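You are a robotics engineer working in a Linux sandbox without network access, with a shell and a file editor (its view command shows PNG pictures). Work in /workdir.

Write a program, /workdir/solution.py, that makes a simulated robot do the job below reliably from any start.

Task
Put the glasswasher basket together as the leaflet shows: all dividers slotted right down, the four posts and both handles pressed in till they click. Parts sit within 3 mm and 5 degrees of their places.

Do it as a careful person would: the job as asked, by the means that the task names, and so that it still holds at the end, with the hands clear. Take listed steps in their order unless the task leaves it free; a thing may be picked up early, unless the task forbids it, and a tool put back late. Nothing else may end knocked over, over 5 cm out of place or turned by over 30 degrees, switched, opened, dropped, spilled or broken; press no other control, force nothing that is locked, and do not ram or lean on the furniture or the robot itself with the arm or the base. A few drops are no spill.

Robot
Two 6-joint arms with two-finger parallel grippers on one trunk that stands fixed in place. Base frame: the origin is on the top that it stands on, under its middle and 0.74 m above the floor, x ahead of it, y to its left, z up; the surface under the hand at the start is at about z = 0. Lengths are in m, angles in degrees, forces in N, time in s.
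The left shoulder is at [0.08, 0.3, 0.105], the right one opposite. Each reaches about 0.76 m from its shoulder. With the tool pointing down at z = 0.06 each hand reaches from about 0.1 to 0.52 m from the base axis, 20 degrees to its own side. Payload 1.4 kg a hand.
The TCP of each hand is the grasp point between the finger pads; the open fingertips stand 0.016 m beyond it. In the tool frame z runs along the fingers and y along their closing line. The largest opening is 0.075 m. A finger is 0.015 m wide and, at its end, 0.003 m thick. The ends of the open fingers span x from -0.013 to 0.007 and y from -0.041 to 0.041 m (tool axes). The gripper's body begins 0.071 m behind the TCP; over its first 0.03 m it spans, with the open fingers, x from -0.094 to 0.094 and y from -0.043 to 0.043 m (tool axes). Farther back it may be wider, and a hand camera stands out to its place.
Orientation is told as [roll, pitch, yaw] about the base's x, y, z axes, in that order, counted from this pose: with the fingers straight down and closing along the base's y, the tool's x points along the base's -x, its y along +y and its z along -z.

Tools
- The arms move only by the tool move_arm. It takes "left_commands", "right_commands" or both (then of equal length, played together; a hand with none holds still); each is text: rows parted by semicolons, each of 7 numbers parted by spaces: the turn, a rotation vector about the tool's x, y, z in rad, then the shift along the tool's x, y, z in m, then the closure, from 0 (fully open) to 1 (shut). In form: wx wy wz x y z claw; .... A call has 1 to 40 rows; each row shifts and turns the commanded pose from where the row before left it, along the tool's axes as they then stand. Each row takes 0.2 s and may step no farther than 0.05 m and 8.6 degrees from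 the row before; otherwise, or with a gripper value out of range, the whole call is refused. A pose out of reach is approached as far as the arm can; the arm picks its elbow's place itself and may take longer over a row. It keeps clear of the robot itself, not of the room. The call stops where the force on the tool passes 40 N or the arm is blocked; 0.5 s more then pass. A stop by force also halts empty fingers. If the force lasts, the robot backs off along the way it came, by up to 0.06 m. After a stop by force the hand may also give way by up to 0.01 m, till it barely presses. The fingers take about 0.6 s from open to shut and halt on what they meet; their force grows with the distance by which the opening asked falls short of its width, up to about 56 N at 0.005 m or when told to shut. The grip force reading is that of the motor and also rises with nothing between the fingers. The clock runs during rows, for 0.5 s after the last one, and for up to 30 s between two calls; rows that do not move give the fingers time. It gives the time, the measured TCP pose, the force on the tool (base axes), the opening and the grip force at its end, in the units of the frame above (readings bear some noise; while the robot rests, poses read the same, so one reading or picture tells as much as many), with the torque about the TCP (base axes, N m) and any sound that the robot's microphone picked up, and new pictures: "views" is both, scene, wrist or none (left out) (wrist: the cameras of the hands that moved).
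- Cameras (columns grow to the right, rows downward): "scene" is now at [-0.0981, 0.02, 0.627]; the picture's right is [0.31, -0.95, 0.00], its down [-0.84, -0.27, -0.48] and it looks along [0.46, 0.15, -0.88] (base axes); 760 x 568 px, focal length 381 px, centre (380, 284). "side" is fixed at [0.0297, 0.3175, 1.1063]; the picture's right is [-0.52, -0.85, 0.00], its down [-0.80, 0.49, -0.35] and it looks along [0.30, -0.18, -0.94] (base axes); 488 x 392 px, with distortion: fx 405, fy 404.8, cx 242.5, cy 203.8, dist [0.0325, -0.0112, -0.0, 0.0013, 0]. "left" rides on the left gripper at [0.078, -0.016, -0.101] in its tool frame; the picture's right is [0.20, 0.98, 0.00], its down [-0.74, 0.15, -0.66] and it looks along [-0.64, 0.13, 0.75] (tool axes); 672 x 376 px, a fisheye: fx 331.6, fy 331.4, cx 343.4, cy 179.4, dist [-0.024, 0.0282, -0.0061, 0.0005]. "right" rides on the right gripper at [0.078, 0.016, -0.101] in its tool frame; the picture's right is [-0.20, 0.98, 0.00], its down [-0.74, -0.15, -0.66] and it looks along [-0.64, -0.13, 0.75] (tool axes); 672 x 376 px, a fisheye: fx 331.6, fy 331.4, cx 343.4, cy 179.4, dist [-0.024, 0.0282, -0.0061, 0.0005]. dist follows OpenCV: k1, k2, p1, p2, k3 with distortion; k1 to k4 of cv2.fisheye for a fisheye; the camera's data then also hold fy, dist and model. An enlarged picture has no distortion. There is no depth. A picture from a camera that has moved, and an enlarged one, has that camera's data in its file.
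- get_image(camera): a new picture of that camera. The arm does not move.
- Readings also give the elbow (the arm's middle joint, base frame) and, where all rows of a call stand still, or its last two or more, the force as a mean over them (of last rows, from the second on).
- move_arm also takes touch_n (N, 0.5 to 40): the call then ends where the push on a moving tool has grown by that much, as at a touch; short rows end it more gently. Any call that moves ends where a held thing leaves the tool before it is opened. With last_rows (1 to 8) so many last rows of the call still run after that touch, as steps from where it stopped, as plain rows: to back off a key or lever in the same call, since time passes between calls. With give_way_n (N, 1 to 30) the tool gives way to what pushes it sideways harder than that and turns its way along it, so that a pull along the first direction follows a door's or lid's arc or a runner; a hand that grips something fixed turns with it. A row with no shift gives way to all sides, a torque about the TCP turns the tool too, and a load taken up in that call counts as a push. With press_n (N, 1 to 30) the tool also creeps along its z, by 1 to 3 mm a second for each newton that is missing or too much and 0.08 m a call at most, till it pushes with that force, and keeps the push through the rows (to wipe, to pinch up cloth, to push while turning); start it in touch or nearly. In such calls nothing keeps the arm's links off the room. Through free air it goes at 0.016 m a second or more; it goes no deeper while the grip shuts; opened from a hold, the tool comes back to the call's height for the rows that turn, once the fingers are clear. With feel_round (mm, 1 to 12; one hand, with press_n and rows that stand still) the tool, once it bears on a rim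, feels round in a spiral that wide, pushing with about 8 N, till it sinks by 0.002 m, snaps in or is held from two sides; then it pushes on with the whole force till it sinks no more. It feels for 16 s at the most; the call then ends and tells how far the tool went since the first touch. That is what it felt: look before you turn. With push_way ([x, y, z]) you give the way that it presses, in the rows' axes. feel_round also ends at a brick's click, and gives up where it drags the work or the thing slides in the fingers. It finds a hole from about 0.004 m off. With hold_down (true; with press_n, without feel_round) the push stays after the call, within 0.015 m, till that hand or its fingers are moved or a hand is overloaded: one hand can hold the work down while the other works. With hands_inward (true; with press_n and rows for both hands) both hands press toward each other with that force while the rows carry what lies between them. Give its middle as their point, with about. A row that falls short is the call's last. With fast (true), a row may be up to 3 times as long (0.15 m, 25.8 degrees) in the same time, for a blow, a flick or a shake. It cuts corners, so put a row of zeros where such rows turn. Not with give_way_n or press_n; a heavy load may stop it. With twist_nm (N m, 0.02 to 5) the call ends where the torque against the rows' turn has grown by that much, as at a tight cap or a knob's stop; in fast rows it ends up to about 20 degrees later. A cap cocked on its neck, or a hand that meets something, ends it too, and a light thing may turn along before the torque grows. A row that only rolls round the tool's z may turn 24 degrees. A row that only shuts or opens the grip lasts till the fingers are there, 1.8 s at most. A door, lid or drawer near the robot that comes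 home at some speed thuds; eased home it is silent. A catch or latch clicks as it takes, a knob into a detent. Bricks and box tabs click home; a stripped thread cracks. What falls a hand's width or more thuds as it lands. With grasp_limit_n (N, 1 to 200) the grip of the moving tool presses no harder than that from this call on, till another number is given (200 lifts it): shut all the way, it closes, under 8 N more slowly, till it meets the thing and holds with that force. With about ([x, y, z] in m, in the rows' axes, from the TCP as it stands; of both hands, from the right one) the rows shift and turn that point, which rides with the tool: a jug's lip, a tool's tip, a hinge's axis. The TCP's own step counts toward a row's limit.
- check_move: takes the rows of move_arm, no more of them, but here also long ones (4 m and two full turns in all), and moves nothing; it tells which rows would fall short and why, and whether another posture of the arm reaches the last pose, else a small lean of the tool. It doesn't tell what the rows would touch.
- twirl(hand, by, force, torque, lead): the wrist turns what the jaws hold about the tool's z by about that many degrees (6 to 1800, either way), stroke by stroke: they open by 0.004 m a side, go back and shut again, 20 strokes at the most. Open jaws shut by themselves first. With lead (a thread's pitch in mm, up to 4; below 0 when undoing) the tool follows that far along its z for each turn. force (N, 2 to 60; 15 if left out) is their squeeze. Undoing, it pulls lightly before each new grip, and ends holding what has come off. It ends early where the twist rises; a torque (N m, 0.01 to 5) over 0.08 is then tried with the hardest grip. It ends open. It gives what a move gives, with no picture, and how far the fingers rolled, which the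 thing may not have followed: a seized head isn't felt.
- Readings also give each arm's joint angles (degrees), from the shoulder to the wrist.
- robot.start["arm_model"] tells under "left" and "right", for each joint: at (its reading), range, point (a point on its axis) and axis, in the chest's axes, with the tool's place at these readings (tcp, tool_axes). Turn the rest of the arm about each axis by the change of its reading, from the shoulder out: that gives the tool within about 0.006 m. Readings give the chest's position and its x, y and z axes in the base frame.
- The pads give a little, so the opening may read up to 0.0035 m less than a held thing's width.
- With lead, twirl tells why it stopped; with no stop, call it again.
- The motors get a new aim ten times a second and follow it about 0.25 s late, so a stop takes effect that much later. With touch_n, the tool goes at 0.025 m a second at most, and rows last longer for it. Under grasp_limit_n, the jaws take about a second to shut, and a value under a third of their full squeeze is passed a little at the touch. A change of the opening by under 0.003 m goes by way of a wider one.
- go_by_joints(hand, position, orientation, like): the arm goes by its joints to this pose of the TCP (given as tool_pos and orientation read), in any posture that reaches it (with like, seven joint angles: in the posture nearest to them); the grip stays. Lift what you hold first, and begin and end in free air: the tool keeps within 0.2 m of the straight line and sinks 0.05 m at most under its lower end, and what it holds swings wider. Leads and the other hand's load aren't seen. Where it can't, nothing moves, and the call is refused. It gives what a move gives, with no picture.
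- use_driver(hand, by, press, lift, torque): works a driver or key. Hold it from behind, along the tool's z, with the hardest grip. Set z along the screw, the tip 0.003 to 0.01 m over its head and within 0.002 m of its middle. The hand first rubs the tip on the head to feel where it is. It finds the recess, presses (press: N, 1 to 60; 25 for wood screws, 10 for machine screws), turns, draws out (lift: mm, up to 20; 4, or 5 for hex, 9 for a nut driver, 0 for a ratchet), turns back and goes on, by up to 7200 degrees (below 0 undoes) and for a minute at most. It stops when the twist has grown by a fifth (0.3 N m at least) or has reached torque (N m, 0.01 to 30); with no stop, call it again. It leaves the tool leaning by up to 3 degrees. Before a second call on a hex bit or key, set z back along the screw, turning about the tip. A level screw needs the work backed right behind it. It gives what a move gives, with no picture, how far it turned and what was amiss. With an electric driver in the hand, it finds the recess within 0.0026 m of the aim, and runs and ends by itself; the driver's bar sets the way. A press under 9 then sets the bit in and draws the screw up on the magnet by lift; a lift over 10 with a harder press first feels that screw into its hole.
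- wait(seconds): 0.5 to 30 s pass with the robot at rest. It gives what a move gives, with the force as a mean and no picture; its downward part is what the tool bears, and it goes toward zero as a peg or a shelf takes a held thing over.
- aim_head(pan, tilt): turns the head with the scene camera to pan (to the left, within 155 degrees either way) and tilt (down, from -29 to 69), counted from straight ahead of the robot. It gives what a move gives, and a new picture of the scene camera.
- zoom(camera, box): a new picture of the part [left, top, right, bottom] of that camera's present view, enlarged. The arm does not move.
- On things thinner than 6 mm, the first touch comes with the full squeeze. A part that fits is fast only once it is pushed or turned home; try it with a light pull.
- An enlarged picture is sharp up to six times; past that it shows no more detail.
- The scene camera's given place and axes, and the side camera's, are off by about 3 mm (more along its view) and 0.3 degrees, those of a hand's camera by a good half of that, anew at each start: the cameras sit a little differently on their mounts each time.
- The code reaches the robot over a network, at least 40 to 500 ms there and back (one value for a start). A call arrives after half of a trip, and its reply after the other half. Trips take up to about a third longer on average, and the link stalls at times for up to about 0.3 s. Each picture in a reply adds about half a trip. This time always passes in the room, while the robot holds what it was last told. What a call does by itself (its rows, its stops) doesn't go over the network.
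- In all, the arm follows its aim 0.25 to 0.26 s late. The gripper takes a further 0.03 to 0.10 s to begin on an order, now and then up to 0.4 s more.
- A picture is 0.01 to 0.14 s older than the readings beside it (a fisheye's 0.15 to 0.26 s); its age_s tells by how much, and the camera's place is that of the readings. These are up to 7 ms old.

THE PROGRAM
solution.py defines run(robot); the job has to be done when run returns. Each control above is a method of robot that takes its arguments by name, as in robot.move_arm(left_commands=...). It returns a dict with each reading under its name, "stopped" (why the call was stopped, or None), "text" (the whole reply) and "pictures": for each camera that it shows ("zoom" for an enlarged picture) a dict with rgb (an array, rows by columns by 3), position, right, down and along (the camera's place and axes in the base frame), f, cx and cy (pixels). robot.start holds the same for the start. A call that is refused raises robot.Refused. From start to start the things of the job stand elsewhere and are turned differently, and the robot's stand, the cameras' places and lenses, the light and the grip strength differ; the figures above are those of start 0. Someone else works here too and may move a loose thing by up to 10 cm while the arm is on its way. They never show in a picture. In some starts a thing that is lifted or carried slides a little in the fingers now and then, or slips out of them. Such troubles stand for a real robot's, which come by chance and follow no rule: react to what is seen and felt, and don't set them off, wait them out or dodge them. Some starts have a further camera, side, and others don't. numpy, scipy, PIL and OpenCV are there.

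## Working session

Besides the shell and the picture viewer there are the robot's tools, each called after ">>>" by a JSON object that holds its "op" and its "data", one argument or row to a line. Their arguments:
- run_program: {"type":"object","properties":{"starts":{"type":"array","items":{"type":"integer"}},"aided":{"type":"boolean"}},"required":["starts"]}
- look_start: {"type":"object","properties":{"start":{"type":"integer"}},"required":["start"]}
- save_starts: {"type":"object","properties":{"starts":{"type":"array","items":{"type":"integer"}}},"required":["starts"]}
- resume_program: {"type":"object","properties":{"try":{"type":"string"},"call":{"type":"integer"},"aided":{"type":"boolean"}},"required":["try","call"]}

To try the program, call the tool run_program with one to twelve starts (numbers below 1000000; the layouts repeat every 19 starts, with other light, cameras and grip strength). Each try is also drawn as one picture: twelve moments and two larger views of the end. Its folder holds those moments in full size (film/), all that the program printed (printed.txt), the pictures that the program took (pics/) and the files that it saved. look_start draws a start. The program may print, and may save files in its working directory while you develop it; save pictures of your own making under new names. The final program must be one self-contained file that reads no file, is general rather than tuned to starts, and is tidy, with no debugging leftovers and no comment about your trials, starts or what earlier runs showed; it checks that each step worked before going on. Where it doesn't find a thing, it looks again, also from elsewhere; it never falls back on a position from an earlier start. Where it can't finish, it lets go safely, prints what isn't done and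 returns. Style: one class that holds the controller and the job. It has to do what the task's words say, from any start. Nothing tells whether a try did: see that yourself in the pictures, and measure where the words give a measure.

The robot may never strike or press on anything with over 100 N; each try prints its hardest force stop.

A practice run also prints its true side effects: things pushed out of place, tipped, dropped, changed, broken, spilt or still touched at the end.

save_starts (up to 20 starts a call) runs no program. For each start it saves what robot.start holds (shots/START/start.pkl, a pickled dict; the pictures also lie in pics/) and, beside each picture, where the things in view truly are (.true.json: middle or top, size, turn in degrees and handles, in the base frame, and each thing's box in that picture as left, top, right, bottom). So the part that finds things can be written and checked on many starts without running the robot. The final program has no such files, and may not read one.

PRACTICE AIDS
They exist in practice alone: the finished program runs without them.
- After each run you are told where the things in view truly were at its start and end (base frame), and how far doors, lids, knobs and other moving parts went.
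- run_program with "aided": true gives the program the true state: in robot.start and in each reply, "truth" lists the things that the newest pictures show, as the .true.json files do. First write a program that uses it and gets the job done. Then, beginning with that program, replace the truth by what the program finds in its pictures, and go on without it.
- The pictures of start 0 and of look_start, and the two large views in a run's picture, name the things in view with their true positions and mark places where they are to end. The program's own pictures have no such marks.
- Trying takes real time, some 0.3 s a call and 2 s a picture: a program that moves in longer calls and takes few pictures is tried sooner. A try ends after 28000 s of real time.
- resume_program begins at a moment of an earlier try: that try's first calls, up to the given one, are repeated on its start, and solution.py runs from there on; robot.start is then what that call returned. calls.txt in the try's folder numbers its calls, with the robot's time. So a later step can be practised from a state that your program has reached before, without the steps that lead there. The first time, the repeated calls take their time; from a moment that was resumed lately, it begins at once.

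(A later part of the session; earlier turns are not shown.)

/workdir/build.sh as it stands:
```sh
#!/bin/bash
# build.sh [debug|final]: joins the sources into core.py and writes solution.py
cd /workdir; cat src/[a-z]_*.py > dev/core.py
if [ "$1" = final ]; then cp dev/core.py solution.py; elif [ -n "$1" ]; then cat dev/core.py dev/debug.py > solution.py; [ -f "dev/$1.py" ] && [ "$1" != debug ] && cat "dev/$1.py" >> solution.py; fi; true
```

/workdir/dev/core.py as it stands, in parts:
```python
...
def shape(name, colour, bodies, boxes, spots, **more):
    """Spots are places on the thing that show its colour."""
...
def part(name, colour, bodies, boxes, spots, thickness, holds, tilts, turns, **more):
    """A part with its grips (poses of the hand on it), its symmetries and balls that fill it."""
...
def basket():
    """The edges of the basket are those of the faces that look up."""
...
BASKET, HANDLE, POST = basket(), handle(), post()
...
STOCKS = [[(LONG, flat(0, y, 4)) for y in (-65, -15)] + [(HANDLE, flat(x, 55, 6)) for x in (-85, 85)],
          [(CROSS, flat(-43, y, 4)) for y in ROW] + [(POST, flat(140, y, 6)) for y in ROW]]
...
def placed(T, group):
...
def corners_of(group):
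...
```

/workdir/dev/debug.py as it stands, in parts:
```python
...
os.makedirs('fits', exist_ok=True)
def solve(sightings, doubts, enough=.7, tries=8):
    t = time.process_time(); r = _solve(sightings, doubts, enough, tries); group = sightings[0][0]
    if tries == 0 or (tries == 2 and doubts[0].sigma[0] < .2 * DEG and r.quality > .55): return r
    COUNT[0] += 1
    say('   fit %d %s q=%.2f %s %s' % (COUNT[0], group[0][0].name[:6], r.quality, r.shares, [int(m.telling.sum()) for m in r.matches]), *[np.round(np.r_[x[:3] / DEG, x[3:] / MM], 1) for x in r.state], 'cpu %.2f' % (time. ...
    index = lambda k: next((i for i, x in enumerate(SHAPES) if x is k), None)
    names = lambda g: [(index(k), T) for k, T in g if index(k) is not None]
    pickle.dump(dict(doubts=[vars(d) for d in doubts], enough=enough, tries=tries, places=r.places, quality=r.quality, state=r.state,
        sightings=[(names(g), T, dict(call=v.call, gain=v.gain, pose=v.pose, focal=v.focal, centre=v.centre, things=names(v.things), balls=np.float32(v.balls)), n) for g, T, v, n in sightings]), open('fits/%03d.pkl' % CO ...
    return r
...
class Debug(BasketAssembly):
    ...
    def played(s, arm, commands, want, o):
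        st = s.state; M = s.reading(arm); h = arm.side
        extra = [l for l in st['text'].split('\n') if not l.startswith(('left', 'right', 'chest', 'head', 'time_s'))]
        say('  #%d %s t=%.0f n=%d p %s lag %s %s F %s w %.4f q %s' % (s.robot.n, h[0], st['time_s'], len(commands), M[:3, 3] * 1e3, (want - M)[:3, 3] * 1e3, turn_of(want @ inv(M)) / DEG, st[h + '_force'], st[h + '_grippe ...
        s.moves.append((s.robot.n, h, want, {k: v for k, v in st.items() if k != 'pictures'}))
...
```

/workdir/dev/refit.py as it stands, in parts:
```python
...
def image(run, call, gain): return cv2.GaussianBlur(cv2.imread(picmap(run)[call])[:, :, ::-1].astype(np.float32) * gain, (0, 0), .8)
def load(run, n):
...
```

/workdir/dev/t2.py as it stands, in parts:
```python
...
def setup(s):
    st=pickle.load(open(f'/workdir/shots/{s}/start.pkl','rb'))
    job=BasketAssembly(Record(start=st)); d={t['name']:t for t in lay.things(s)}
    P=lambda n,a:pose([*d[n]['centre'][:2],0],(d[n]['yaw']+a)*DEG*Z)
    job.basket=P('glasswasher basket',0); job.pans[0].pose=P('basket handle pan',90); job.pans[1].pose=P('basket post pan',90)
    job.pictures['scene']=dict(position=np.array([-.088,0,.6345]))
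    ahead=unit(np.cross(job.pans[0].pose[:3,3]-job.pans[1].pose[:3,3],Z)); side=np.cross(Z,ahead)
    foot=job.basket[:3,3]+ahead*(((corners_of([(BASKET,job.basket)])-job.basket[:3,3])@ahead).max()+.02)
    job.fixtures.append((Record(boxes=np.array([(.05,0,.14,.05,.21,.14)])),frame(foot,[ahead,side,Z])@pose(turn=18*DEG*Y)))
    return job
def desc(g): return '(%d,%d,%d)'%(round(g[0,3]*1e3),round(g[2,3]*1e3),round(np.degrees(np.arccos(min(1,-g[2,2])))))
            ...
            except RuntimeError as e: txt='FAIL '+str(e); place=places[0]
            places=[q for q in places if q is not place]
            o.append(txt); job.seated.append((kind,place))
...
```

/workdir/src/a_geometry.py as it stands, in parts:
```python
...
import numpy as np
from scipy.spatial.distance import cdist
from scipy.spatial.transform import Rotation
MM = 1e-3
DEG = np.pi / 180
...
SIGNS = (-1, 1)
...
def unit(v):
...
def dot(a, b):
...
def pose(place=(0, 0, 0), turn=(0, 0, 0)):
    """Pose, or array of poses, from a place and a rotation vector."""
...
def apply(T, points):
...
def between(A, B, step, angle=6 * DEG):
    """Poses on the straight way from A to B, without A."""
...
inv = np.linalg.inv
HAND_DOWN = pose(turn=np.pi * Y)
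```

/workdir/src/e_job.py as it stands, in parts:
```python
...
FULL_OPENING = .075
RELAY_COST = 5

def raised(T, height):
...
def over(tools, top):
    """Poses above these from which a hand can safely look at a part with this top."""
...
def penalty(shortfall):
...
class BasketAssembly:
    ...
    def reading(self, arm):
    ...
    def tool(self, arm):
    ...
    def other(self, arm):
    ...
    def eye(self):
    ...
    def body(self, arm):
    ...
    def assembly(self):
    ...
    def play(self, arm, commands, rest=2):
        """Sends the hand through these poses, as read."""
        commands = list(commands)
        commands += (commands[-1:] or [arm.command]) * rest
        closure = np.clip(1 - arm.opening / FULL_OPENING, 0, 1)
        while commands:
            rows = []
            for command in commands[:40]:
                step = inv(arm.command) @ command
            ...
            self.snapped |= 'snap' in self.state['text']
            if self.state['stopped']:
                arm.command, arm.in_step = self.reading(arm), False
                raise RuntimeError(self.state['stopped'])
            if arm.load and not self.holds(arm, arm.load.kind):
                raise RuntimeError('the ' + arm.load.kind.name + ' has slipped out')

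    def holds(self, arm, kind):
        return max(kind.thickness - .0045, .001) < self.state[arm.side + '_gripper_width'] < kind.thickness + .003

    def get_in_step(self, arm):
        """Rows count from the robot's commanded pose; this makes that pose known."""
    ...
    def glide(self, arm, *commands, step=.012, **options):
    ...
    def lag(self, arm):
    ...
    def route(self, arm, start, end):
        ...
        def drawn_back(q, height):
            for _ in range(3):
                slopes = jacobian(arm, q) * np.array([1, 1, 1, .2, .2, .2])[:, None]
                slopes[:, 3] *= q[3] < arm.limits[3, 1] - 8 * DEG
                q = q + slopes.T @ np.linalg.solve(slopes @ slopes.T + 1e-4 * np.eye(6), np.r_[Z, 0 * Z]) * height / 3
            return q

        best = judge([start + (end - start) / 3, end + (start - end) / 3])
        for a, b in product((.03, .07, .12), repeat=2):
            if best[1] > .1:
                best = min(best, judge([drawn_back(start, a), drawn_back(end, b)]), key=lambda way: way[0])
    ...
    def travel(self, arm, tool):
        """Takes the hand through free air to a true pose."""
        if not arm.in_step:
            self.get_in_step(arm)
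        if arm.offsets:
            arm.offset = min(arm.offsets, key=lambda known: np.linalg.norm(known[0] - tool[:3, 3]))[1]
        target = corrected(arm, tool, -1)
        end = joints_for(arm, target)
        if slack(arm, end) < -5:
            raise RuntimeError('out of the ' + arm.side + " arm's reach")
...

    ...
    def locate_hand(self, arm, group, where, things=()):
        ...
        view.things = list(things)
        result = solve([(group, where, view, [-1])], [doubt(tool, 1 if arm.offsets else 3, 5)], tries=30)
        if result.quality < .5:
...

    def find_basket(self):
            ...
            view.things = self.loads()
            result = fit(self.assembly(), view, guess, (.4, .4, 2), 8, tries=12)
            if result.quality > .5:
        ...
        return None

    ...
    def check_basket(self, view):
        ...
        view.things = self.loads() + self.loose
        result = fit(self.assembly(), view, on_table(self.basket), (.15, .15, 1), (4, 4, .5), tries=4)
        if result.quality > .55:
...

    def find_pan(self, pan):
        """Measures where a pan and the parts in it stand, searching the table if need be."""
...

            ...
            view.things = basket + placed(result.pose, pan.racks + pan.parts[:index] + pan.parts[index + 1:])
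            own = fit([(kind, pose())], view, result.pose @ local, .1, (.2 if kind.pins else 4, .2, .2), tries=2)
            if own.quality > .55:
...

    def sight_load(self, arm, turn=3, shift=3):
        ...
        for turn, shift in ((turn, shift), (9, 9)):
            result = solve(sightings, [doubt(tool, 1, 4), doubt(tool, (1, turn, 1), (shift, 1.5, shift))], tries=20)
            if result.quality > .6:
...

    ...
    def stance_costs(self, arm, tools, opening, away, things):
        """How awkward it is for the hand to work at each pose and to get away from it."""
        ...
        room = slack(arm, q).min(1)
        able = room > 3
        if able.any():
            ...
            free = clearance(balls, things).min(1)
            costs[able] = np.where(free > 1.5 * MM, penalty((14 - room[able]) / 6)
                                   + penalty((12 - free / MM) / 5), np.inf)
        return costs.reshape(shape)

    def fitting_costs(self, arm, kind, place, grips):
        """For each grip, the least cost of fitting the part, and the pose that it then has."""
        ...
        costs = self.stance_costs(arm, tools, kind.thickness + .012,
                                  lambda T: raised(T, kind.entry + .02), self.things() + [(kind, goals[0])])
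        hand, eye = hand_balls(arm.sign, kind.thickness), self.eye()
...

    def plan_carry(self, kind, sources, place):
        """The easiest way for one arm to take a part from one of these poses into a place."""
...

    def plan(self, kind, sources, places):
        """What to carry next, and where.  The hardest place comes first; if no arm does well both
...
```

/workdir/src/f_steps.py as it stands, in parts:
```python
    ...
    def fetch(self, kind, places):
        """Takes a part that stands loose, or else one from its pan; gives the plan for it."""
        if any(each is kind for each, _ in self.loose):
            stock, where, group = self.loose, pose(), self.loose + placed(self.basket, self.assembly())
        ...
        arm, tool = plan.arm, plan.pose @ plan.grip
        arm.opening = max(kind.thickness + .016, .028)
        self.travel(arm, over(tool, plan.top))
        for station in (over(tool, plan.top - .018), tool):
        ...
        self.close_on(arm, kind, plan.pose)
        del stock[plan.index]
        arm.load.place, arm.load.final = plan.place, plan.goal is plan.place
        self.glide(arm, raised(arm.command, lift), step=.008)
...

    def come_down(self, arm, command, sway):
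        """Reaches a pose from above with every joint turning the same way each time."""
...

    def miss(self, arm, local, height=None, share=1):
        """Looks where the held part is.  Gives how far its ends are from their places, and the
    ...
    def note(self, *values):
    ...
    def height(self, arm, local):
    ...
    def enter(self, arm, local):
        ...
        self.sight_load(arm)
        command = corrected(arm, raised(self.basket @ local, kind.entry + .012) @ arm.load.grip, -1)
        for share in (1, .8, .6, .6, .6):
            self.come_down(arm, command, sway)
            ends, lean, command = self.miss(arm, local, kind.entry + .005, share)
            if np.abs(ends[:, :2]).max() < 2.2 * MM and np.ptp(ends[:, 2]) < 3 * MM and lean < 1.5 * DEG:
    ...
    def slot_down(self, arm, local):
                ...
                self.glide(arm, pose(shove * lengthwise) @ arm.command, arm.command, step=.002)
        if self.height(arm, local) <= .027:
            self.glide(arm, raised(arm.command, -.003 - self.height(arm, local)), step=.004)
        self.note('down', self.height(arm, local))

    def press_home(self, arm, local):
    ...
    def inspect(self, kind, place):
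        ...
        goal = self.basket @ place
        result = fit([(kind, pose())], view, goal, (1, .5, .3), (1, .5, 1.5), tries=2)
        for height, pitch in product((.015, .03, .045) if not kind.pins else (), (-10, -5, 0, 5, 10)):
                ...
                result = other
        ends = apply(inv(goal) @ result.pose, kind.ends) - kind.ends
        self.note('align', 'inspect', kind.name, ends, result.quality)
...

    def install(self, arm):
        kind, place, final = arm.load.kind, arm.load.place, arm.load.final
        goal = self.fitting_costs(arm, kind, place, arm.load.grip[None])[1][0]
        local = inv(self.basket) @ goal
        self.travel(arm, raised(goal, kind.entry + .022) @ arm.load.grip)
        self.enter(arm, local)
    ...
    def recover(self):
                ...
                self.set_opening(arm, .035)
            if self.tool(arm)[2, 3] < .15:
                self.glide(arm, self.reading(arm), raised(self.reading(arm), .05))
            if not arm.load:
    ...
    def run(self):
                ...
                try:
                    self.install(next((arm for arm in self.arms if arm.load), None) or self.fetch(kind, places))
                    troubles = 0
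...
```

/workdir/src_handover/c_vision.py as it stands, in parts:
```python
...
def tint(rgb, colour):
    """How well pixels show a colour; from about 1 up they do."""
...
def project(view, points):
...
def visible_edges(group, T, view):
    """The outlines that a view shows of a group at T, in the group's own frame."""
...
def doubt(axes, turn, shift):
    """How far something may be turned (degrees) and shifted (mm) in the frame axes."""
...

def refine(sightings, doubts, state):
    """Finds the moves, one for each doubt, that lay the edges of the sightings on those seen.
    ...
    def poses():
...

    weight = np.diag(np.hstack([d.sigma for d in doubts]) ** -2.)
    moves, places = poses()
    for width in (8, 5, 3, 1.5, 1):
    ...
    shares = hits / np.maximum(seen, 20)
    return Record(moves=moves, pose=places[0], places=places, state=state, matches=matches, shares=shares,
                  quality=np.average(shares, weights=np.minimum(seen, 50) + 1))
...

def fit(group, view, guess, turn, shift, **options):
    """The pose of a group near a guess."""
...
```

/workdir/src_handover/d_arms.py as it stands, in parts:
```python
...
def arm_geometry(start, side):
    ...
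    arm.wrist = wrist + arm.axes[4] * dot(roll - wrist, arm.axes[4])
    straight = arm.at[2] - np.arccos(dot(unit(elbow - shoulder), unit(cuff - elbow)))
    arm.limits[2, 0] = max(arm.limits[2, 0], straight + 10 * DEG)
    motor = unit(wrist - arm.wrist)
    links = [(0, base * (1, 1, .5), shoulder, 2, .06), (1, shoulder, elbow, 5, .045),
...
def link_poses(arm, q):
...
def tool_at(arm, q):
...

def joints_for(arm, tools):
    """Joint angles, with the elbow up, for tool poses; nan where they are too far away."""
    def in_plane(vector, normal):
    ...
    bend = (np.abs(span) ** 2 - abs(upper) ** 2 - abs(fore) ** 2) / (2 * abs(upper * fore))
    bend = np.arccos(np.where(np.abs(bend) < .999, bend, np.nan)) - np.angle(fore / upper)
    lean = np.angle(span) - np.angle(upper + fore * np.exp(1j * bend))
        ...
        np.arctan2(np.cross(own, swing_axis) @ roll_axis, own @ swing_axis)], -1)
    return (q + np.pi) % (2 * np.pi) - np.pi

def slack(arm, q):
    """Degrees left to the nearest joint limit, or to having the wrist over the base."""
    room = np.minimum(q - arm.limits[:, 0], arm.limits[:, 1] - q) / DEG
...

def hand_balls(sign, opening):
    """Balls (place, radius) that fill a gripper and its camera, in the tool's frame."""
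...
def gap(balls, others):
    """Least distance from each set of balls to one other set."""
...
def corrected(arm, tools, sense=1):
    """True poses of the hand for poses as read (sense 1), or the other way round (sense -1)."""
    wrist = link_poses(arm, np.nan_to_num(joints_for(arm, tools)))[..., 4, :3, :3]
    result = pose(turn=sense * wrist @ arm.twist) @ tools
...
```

```bash
cd /workdir && export OMP_NUM_THREADS=1 && python3 - <<'E'
def sub(p, *pairs):
    s=open(p).read()
    for a,b in zip(pairs[::2],pairs[1::2]):
        if isinstance(a,tuple):
            i=s.index(a[0]); j=s.index(a[1],i+1); s=s[:i]+b+s[j:]
        else:
            assert a in s,(p,a); s=s.replace(a,b)
    open(p,'w').write(s)
open('dev/ed.py','w').write('''def sub(p, *pairs):
    p='/workdir/'+p; s=open(p).read()
    for a,b in zip(pairs[::2],pairs[1::2]):
        if isinstance(a,tuple):
            i=s.index(a[0]); j=s.index(a[1],i+1) if a[1] else len(s); s=s[:i]+b+s[j:]
        else:
            assert a in s,(p,a); s=s.replace(a,b)
    open(p,'w').write(s)
''')
sub('src/c_vision.py',
("def refine(","    weight = np.diag"),'''def moved(sightings, doubts, state):
    """The move for each doubt, and the pose that each sighting's group then has."""
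    moves = [d.axes @ pose(state[..., i, 3:], state[..., i, :3]) @ inv(d.axes) for i, d in enumerate(doubts)]
    return moves, [reduce(np.matmul, [*map(np.linalg.matrix_power, moves, senses), guess])
                   for _, guess, _, senses in sightings]


def refine(sightings, doubts, state):
    """Finds the moves, one for each doubt, that lay the edges of the sightings on those seen.

    A sighting is a group, its guessed pose, a view, and for each doubt whether it moves the
    group (1), the camera (-1) or neither against the other (0).
    """
''',
"= poses()","= moved(sightings, doubts, state)",
("    return Record(moves=moves","def fit("),'''    quality = np.average(shares, weights=np.minimum(seen, 50) + 1)
    return Record(moves=moves, pose=places[0], places=places, state=state, matches=matches, shares=shares,
                  quality=quality, merit=quality - .003 * np.sum(state.ravel() ** 2 @ weight))


def beginnings(sightings, doubts):
    """Of many random moves, those that lay the shapes best on their colours."""
    probes = []
    for group, guess, view, _ in sightings:
        edges = visible_edges(group, guess, view)
        pixels, local = project(view, apply(guess, edges[:, :3]))
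        size = np.array(view.image.shape[1::-1])
        edges = edges[(np.abs(pixels / size - .5) < .6).all(1) & (local[:, 2] > .02) & (edges[:, 10] > 0)]
        small = cv2.resize(view.image, None, fx=.25, fy=.25, interpolation=cv2.INTER_AREA)
        masks = []
        for thing, _ in group:
            mask = np.clip(tint(small, thing.colour), 0, 1)
            if thing is BASKET:
                mask *= small.mean(2) / (np.percentile(mask * small.mean(2), 97) + 1)
            masks.append(cv2.GaussianBlur(mask, (0, 0), 1.5))
        probes.append((edges[::len(edges) // 120 + 1], np.array(masks), view))
    random, sigma = np.random.default_rng(0), np.array([d.sigma for d in doubts])
    best = np.zeros((80, len(doubts), 6))
    for spread in (1, .4, .25, .15):
        states = np.repeat(best, 25, 0) + spread * random.normal(size=(2000, len(doubts), 6))
        score = -.002 * (states ** 2).sum((1, 2))
        for (edges, masks, view), T in zip(probes, moved(sightings, doubts, states * sigma)[1]):
            for side in SIGNS:
                pixels = project(view, apply(T, edges[:, :3] + side * .005 * edges[:, 6:9]))[0] / 4
                column, row = np.moveaxis(np.clip(pixels, 0, np.array(masks.shape[:0:-1]) - 1).astype(int), -1, 0)
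                score -= side * masks[edges[:, 9].astype(int), row, column].sum(1) / max(len(edges), 20)
        best = states[np.argsort(-score)[:len(best)]]
    chosen = []
    for state in best:
        if all(np.abs(state - other).max() > .6 for other in chosen):
            chosen.append(state)
    return chosen * sigma


def solve(sightings, doubts, enough=.75, tries=4):
    """The best of several refinements."""
    best = refine(sightings, doubts, np.zeros((len(doubts), 6)))
    if best.quality < enough:
        for state in beginnings(sightings, doubts)[:tries]:
            best = max(best, refine(sightings, doubts, state), key=lambda result: result.merit)
            if best.quality >= enough:
                break
    return best


''')
sub('src/d_arms.py',
'''    straight = arm.at[2] - np.arccos(dot(unit(elbow - shoulder), unit(cuff - elbow)))
    arm.limits[2, 0] = max(arm.limits[2, 0], straight + 10 * DEG)
''','''    arm.straight = arm.at[2] - np.arccos(dot(unit(elbow - shoulder), unit(cuff - elbow)))
    arm.limits += np.array([1, -1]) * DEG
    arm.limits[2, 0] = arm.straight + 9 * DEG
''',
"for tool poses; nan where they are too far away.","for tool poses or as near to them as the arm gets.",
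"np.arccos(np.where(np.abs(bend) < .999, bend, np.nan))","np.arccos(np.clip(bend, -1, np.cos(arm.limits[2, 0] - arm.straight)))",
"    return (q + np.pi) % (2 * np.pi) - np.pi","    return np.clip((q + np.pi) % (2 * np.pi) - np.pi, *arm.limits.T)",
('    """Degrees left',"def hand_balls"),'''    """Degrees left to the nearest joint limit; 2 mm of stretch or of room ahead of the base count as one."""
    room = np.minimum(q - arm.limits[:, 0], arm.limits[:, 1] - q) / DEG
    stretch = np.cos((arm.limits[2, 0] - arm.straight) / 2) - np.cos((q[..., 2] - arm.straight) / 2)
    links = link_poses(arm, q)
    wrist = apply(links[..., 3, :, :], [arm.wrist])[..., 0, :] - arm.points[0]
    ahead = dot(wrist, links[..., 0, :3, :3] @ np.cross(arm.axes[1], Z))
    room[..., 4] -= 12
    return np.minimum(room.min(-1), np.minimum(stretch * .51, ahead - .05) / .002)


''',
"np.nan_to_num(joints_for(arm, tools))","joints_for(arm, tools)")
sub('src/e_job.py',
('        commands = list(commands)',"        closure ="),'''        if not arm.in_step:
            self.get_in_step(arm)
        commands = list(commands) or [arm.command]
        commands = list(tool_at(arm, joints_for(arm, np.array(commands + commands[-1:] * rest))))
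''',
'''        """Sends the hand through these poses, as read."""''','''        """Sends the hand through these poses, as read, or as near to them as it gets."""''',
'''            if self.state['stopped']:
                arm.command, arm.in_step = self.reading(arm), False
                raise RuntimeError(self.state['stopped'])
''','''            if self.state['stopped'] or 'out of reach' in self.state['text']:
                arm.command, arm.in_step = self.reading(arm), False
                raise RuntimeError(self.state['stopped'] or 'the ' + arm.side + ' arm fell short')
''',
'''        if not arm.in_step:
            self.get_in_step(arm)
        if arm.offsets:''','''        if arm.offsets:''',
"        if slack(arm, end) < -5:","        if np.linalg.norm((tool_at(arm, end) - target)[:3, 3]) > .015:",
"[doubt(tool, 1 if arm.offsets else 3, 5)], tries=30)","[doubt(tool, 1.5 if arm.offsets else 3, 6)], tries=8)",
"(.4, .4, 2), 8, tries=12)","(.4, .4, 2), 8)",
"(4, 4, .5), tries=4)","(4, 4, .5), enough=.6)",
"(.2 if kind.pins else 4, .2, .2), tries=2)","(.2 if kind.pins else 4, .2, .2), enough=.6)",
"(shift, 1.5, shift))], tries=20)","(shift, 1.5, shift))])",
'''            costs[able] = np.where(free > 1.5 * MM, penalty((14 - room[able]) / 6)
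                                   + penalty((12 - free / MM) / 5), np.inf)''',
'''            free = np.minimum(free, gap(balls[..., ::3, :], self.body(self.other(arm))).min(1) - .01)
            costs[able] = np.where(free > 1.5 * MM, penalty((12 - room[able]) / 3)
                                   + penalty((12 - free / MM) / 5), np.inf)''',
"able = room > 3","able = room > 1",
"lambda T: raised(T, kind.entry + .02)","lambda T: raised(T, kind.entry + HOVER)",
"RELAY_COST = 5","HOVER = .022\nRELAY_COST = 5",
"    def holds(self","    def holds(self")
sub('src/f_steps.py',
("    def come_down","    def miss"),'''    def come_down(self, arm, command, drop, sway):
        """Reaches a pose from above with every joint turning the same way each time."""
        above = raised(command, drop)
        aside = tool_at(arm, joints_for(arm, above) + sway)
        self.glide(arm, raised(arm.command, above[2, 3] - arm.command[2, 3]), aside, aside, above, above,
                   *between(above, command, .005), step=.008, rest=3)

''',
'''            self.come_down(arm, command, sway)
            ends, lean''','''            self.come_down(arm, command, HOVER - .005, sway)
            ends, lean''',
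'''            self.come_down(arm, command, sway)
            ends, _,''','''            self.come_down(arm, command, HOVER + .009, sway)
            ends, _,''',
"kind.entry + .012) @ arm.load.grip, -1)","kind.entry + .01) @ arm.load.grip, -1)",
'''        if self.height(arm, local) <= .027:
            self.glide(arm, raised(arm.command, -.003 - self.height(arm, local)), step=.004)
        self.note('down', self.height(arm, local))
''','''        for _ in range(3):
            if self.height(arm, local) <= .027:
                self.glide(arm, raised(arm.command, -.004 - self.height(arm, local)), step=.004)
            ends = self.miss(arm, local)[0]
            if ends[:, 2].max() < .003 or self.lag(arm) > .02:
                break
        if ends[:, 2].max() > .006:
            raise RuntimeError('the ' + arm.load.kind.name + ' sticks')
''',
("        result = fit([(kind, pose())], view, goal, (1, .5","        ends = apply(inv(goal) @ result.pose"),'''        result = fit([(kind, pose())], view, goal, (1, .5, .3), (1, .5, 1.5), enough=.6)
''',
("    def install(","        local = inv(self.basket) @ goal"),'''    def install(self, arm, places):
        kind, place = arm.load.kind, arm.load.place
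        options = [(*self.fitting_costs(arm, kind, each, arm.load.grip[None]), each) for each in places]
        _, (goal,), place = min(options, key=lambda option: option[0][0] + 10 * (option[2] is not place))
        final = place is arm.load.goal or len(places) == 1
''',
"arm.load.place, arm.load.final = plan.place, plan.goal is plan.place","arm.load.place, arm.load.goal = plan.place, plan.goal",
"raised(goal, kind.entry + .022)","raised(goal, kind.entry + HOVER)",
"or self.fetch(kind, places))","or self.fetch(kind, places), places)",
"            if self.tool(arm)[2, 3] < .15:\n                self.glide(arm, self.reading(arm), raised(self.reading(arm), .05))",
"            if self.tool(arm)[2, 3] < .15:\n                self.glide(arm, raised(self.reading(arm), .01), raised(self.reading(arm), .06))")
sub('dev/debug.py',"def solve(sightings, doubts, enough=.7, tries=8):","def solve(sightings, doubts, enough=.75, tries=4):",
"if tries == 0 or (tries == 2 and doubts[0].sigma[0] < .2 * DEG and r.quality > .55): return r","if doubts[0].sigma[0] < .11 * DEG and r.quality > .55: return r",
"extra = [l for l in st['text'].split('\\n') if not l.startswith(('left', 'right', 'chest', 'head', 'time_s'))]","extra = [l for l in st['text'].split('\\n') if 'reach' in l or not l.startswith(('left', 'right', 'chest', 'head', 'time_s'))]")
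E
./build.sh debug; cd dev; python3 refit.py 013_start0 5 6 013_start11 144 15; (python3 t2.py 0 1 2 3 4 5 6 7 8 9 > /tmp/a.txt &  python3 t2.py 10 11 12 13 14 15 16 17 18 > /tmp/b.txt; wait); cat /tmp/a.txt /tmp/b.txt | grep -E "layout|FAIL| R |[0-9][0-9]\.[0-9]"
```

```text
5 0.9206798866855525 0.37026239067055394 [0.92]
6 0.9431438127090301 0.376865671641791 [0.94]
144 0.7866586012363215 0.7866586012363215 [0.68 0.77 0.89]
15 0.9260697426526573 0.9260697426526573 [0.92 0.94 0.91]
layout 0
   cross divider r(-18,53,30) 4.7 | l(0,53,30) 5.0 | l(-18,53,40) 6.0 | FAIL no way to bring a cross divider to its place
   post l(0,76,40) 13.0 | l(0,76,50) 7.3 | r(0,61,20) 5.7 | r(0,76,40) 4.0
layout 1
layout 2
   handle l(16,63,10) 3.8 R l(40,63,63) 13.4 | l(-8,63,20) 4.1
layout 3
layout 4
   cross divider r(0,53,20) 3.7 R l(0,53,10) 4.2 | r(0,53,20) 5.3 | r(0,53,30) 4.3 | r(0,53,20) 3.7
   post r(0,46,20) 5.6 R l(0,61,30) 2.2 | r(0,76,50) 7.4 | r(0,61,20) 5.6 | r(0,76,30) 2.2
layout 5
   post r(0,76,60) 10.6 | r(0,76,40) 6.3 | r(0,61,20) 3.9 | r(0,76,30) 2.2
layout 6
   handle l(40,63,10) 4.1 R r(-56,63,57) 11.1 | l(16,63,20) 4.3
layout 7
   handle l(32,63,20) 4.8 R r(-8,63,40) 3.4 | l(32,63,20) 4.8
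layout 8
   cross divider r(0,53,20) 3.7 R l(0,53,10) 4.2 | r(0,53,20) 5.3 | r(0,53,30) 4.3 | r(0,53,20) 3.7
   post r(0,76,30) 5.8 R l(0,61,30) 2.2 | r(0,76,50) 8.7 | r(0,61,20) 5.9 | r(0,76,30) 2.2
layout 9
   cross divider l(0,53,20) 4.9 | l(-18,53,30) 4.9 | l(-18,53,40) 5.2 | FAIL no way to bring a cross divider to its place
layout 10
   cross divider r(0,53,20) 3.8 R l(0,53,10) 3.4 | r(-18,53,30) 5.3 | r(0,53,20) 5.3 | r(0,53,20) 3.8
   post r(0,76,30) 5.3 R l(0,61,30) 2.2 | r(0,76,40) 7.3 | r(0,76,30) 5.3 | r(0,46,20) 3.4
layout 11
layout 12
   handle l(-56,63,63) 11.9 | l(16,63,10) 3.8
layout 13
   post r(0,61,20) 5.3 R l(0,61,30) 2.2 | r(0,76,40) 6.3 | r(0,46,10) 2.6 | r(0,76,30) 2.3
layout 14
layout 15
   handle l(0,63,30) 4.2 R r(40,63,63) 11.0 | l(0,63,10) 4.2
layout 16
   cross divider l(0,53,20) 2.5 | l(0,53,20) 2.5 | l(0,53,20) 2.5 | FAIL no way to bring a cross divider to its place
   handle l(8,63,57) 5.7 | l(-56,63,63) 17.4
   post r(0,76,20) 3.4 R l(0,61,30) 2.2 | r(0,76,20) 3.4 R l(0,76,40) 5.4 | r(0,76,20) 4.2 | r(0,76,30) 3.6
layout 17
   cross divider r(0,53,20) 3.7 R l(0,53,10) 4.2 | r(0,53,30) 5.0 | r(0,53,30) 4.9 | r(0,53,20) 3.7
   post r(0,76,30) 6.6 R l(0,76,30) 2.2 | r(0,76,50) 9.0 | r(0,61,50) 6.7 | r(0,76,50) 7.0
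layout 18
   cross divider r(0,53,30) 3.8 R l(0,53,10) 3.8 | r(-18,53,40) 6.7 | r(0,53,20) 5.3 | r(0,53,30) 3.8
   post r(0,76,20) 4.0 R l(0,46,20) 5.7 | l(0,61,60) 10.3 | r(0,76,30) 4.9 | r(0,76,20) 2.1
```

```bash
cd /workdir && export OMP_NUM_THREADS=1 && python3 - <<'E'
import sys; sys.path.insert(0,'dev')
from ed import sub
sub('src/e_job.py',("    def plan_carry",None),'''    def taking_costs(self, arm, kind, where):
        """For each grip, the least cost of taking the part from there, and the hand's pose for it."""
        top = corners_of([(kind, where)])[:, 2].max()
        tools = where @ kind.turns[:, None] @ kind.grips
        costs = self.stance_costs(arm, tools, kind.thickness + .016, lambda T: over(T, top),
                                  self.things() + [(kind, where)])
        return costs.min(0) + (kind.grips[:, 0, 3] / .1) ** 2, where @ kind.turns[costs.argmin(0)]

    def plan(self, kind, sources, places, first=None):
        """Shares the places out among the parts and plans the hardest move, or that of the first part.
        If no arm does well both at a part and at its place, the part is first stood in another place."""
        def table(costs, poses):
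            return np.array([[costs(arm, T)[0] for arm in self.arms] for T in poses])

        put = table(lambda arm, place: self.fitting_costs(arm, kind, place, kind.grips), places)
        take = table(lambda arm, T: self.taking_costs(arm, kind, T), sources + [self.basket @ T for T in places])
        moves = np.minimum(take[:, None] + put, IMPOSSIBLE)
        direct, onward = np.split(moves.min((2, 3)), [len(sources)])
        ways = direct[..., None] + np.where(np.eye(len(places)), 0, RELAY_COST + onward)
        costs = ways.min(1)
        source, goal = max(zip(*linear_sum_assignment(costs)), key=lambda pair: (pair[0] == first, costs[pair]))
        if costs[source, goal] >= IMPOSSIBLE:
            raise RuntimeError('no way to bring a ' + kind.name + ' to its place')
        place = ways[source, :, goal].argmin()
        side, grip = np.unravel_index(moves[source, place].argmin(), moves.shape[2:])
        return Record(arm=self.arms[side], source=source, grip=kind.grips[grip], place=places[place], goal=places[goal],
                      pose=self.taking_costs(self.arms[side], kind, sources[source])[1][grip], cost=costs[source, goal])
''',"RELAY_COST = 5","RELAY_COST, IMPOSSIBLE = 5, 1000")
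sub('src/a_geometry.py',"from scipy.spatial.distance","from scipy.optimize import linear_sum_assignment\nfrom scipy.spatial.distance")
sub('src/f_steps.py',("        if any(each is kind for each, _ in self.loose):","        arm.opening = max("),'''        pan = next(pan for pan, stock in zip(self.pans, STOCKS) if any(each is kind for each, _ in stock))
        if self.loose:
            stock, where, group = self.loose, pose(), self.loose + placed(self.basket, self.assembly())
            things, lift = [], kind.entry + .012
        else:
            self.find_pan(pan)
            stock, where, group = pan.parts, pan.pose, pan.parts + pan.racks
            things, lift = placed(self.basket, self.assembly()), .03
        sources = [T for each, T in self.loose + placed(pan.pose, pan.parts) if each is kind]
        plan = self.plan(kind, sources, places, 0 if self.loose else None)
        arm, tool = plan.arm, plan.pose @ plan.grip
        top = corners_of([(kind, plan.pose)])[:, 2].max()
''',"plan.top","top","del stock[plan.index]","del stock[[i for i, (each, _) in enumerate(stock) if each is kind][plan.source]]")
sub('dev/t2.py',("            try:","            places=[q"),'''            try:
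                idx=[i for i,(k,T) in enumerate(pan.parts) if k is kind]
                p=job.plan(kind,[pan.pose@pan.parts[i][1] for i in idx],places); txt='%s%s %.1f'%(p.arm.side[0],desc(p.grip),p.cost)
                del pan.parts[idx[p.source]]
                if p.goal is not p.place:
                    job.loose=[(kind,job.basket@p.place)]
                    p=job.plan(kind,[job.basket@p.place]+[pan.pose@T for k,T in pan.parts if k is kind],places,0); txt+=' R %s%s %.1f'%(p.arm.side[0],desc(p.grip),p.cost)+' AGAIN'*(p.goal is not p.place)
                    job.loose=[]
                place=p.goal
            except RuntimeError as e: txt='FAIL '+str(e); place=places[0]
''',"    return job","""    job.state=dict(st)
    for arm in job.arms:
        T=pose(arm.points[0] * (1, 1, 0) + (.24, .02 * arm.sign, .38), -80 * DEG * Y) @ HAND_DOWN
        job.state[arm.side+'_tool_pos']=T[:3,3]; job.state[arm.side+'_orientation']=[0,-80,0]; job.state[arm.side+'_joint angles']=np.insert(joints_for(arm,T)/DEG,2,0)
    return job""")
E
./build.sh debug; cd dev; (python3 t2.py 0 1 2 3 4 5 6 7 8 9 > /tmp/a.txt &  python3 t2.py 10 11 12 13 14 15 16 17 18 > /tmp/b.txt; wait); cat /tmp/a.txt /tmp/b.txt | grep -E "layout|FAIL| R |[0-9][0-9]\.[0-9]|Error"; tail -1 /tmp/b.txt
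```

```text
layout 0
   post r(0,76,40) 14.4 R l(0,61,30) 4.5 | l(0,76,40) 6.4 | r(0,61,20) 4.0 | r(0,76,40) 4.0
layout 1
layout 2
   post r(0,61,60) 11.0 | r(0,76,30) 7.5 | r(0,46,20) 3.4 | r(0,76,20) 2.1
layout 3
layout 4
   cross divider r(0,53,20) 12.9 R l(0,53,10) 4.2 | r(0,53,20) 5.3 | r(0,53,30) 4.3 | r(0,53,20) 3.7
   post r(0,61,60) 10.4 | r(0,76,40) 6.3 | r(0,46,20) 3.4 | r(0,76,30) 2.2
layout 5
   post r(0,76,60) 10.6 | r(0,76,40) 6.3 | r(0,76,30) 2.2 | r(0,61,20) 2.1
layout 6
   handle l(16,63,20) 15.0 R r(-8,63,57) 5.8 | l(40,63,10) 4.1
layout 7
   handle l(32,63,20) 13.3 R r(-8,63,40) 3.4 | l(32,63,20) 4.8
layout 8
   cross divider r(0,53,20) 12.9 R l(0,53,10) 4.2 | r(0,53,20) 5.3 | r(0,53,30) 4.3 | r(0,53,20) 3.7
   post r(0,61,60) 10.3 | r(0,76,40) 6.3 | r(0,46,20) 3.4 | r(0,76,30) 2.2
layout 9
layout 10
   cross divider r(0,53,20) 12.2 R l(0,53,10) 3.4 | r(-18,53,30) 5.3 | r(0,53,20) 5.3 | r(0,53,20) 3.8
   post r(0,76,30) 13.5 R l(0,61,30) 2.2 | r(0,76,50) 6.2 | r(0,76,30) 5.5 | r(0,46,20) 3.4
layout 11
layout 12
layout 13
layout 14
layout 15
   handle l(0,63,30) 17.1 R r(-16,63,63) 7.9 | l(0,63,10) 4.2
layout 16
   long divider l(-15,53,40) 10.2 | l(15,53,40) 4.1
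   handle FAIL no way to bring a handle to its place | l(8,63,57) 5.7
layout 17
   cross divider r(0,53,20) 12.9 R l(0,53,10) 4.2 | r(0,53,30) 5.0 | r(0,53,30) 4.9 | r(0,53,20) 3.7
layout 18
   post l(0,61,60) 10.3 | r(0,76,50) 7.5 | r(0,76,30) 5.2 | r(0,76,20) 2.1
  time 5.9
```

```bash
cd /workdir && export OMP_NUM_THREADS=1 && python3 - <<'E'
import sys; sys.path.insert(0,'dev')
from ed import sub
sub('src/e_job.py',"""        source, goal = max(zip(*linear_sum_assignment(costs)), key=lambda pair: (pair[0] == first, costs[pair]))
""","""        source, goal = max(zip(*linear_sum_assignment(costs)),
                           key=lambda pair: (pair[0] == first, costs[pair] % IMPOSSIBLE))
""")
E
./build.sh debug; cd dev; python3 t2.py 16
```

```text
layout 16
   long divider l(-15,53,40) 10.2 | l(15,53,40) 4.1
   cross divider r(18,53,30) 6.8 | l(0,53,20) 2.5 | l(0,53,20) 2.5 | l(0,53,20) 2.5
   handle l(-24,63,50) 4.8 | l(-56,63,63) 18.1
   post l(0,76,50) 8.0 | l(0,61,50) 6.1 | r(0,76,20) 4.2 | r(0,76,20) 3.4
  time 6.5
```

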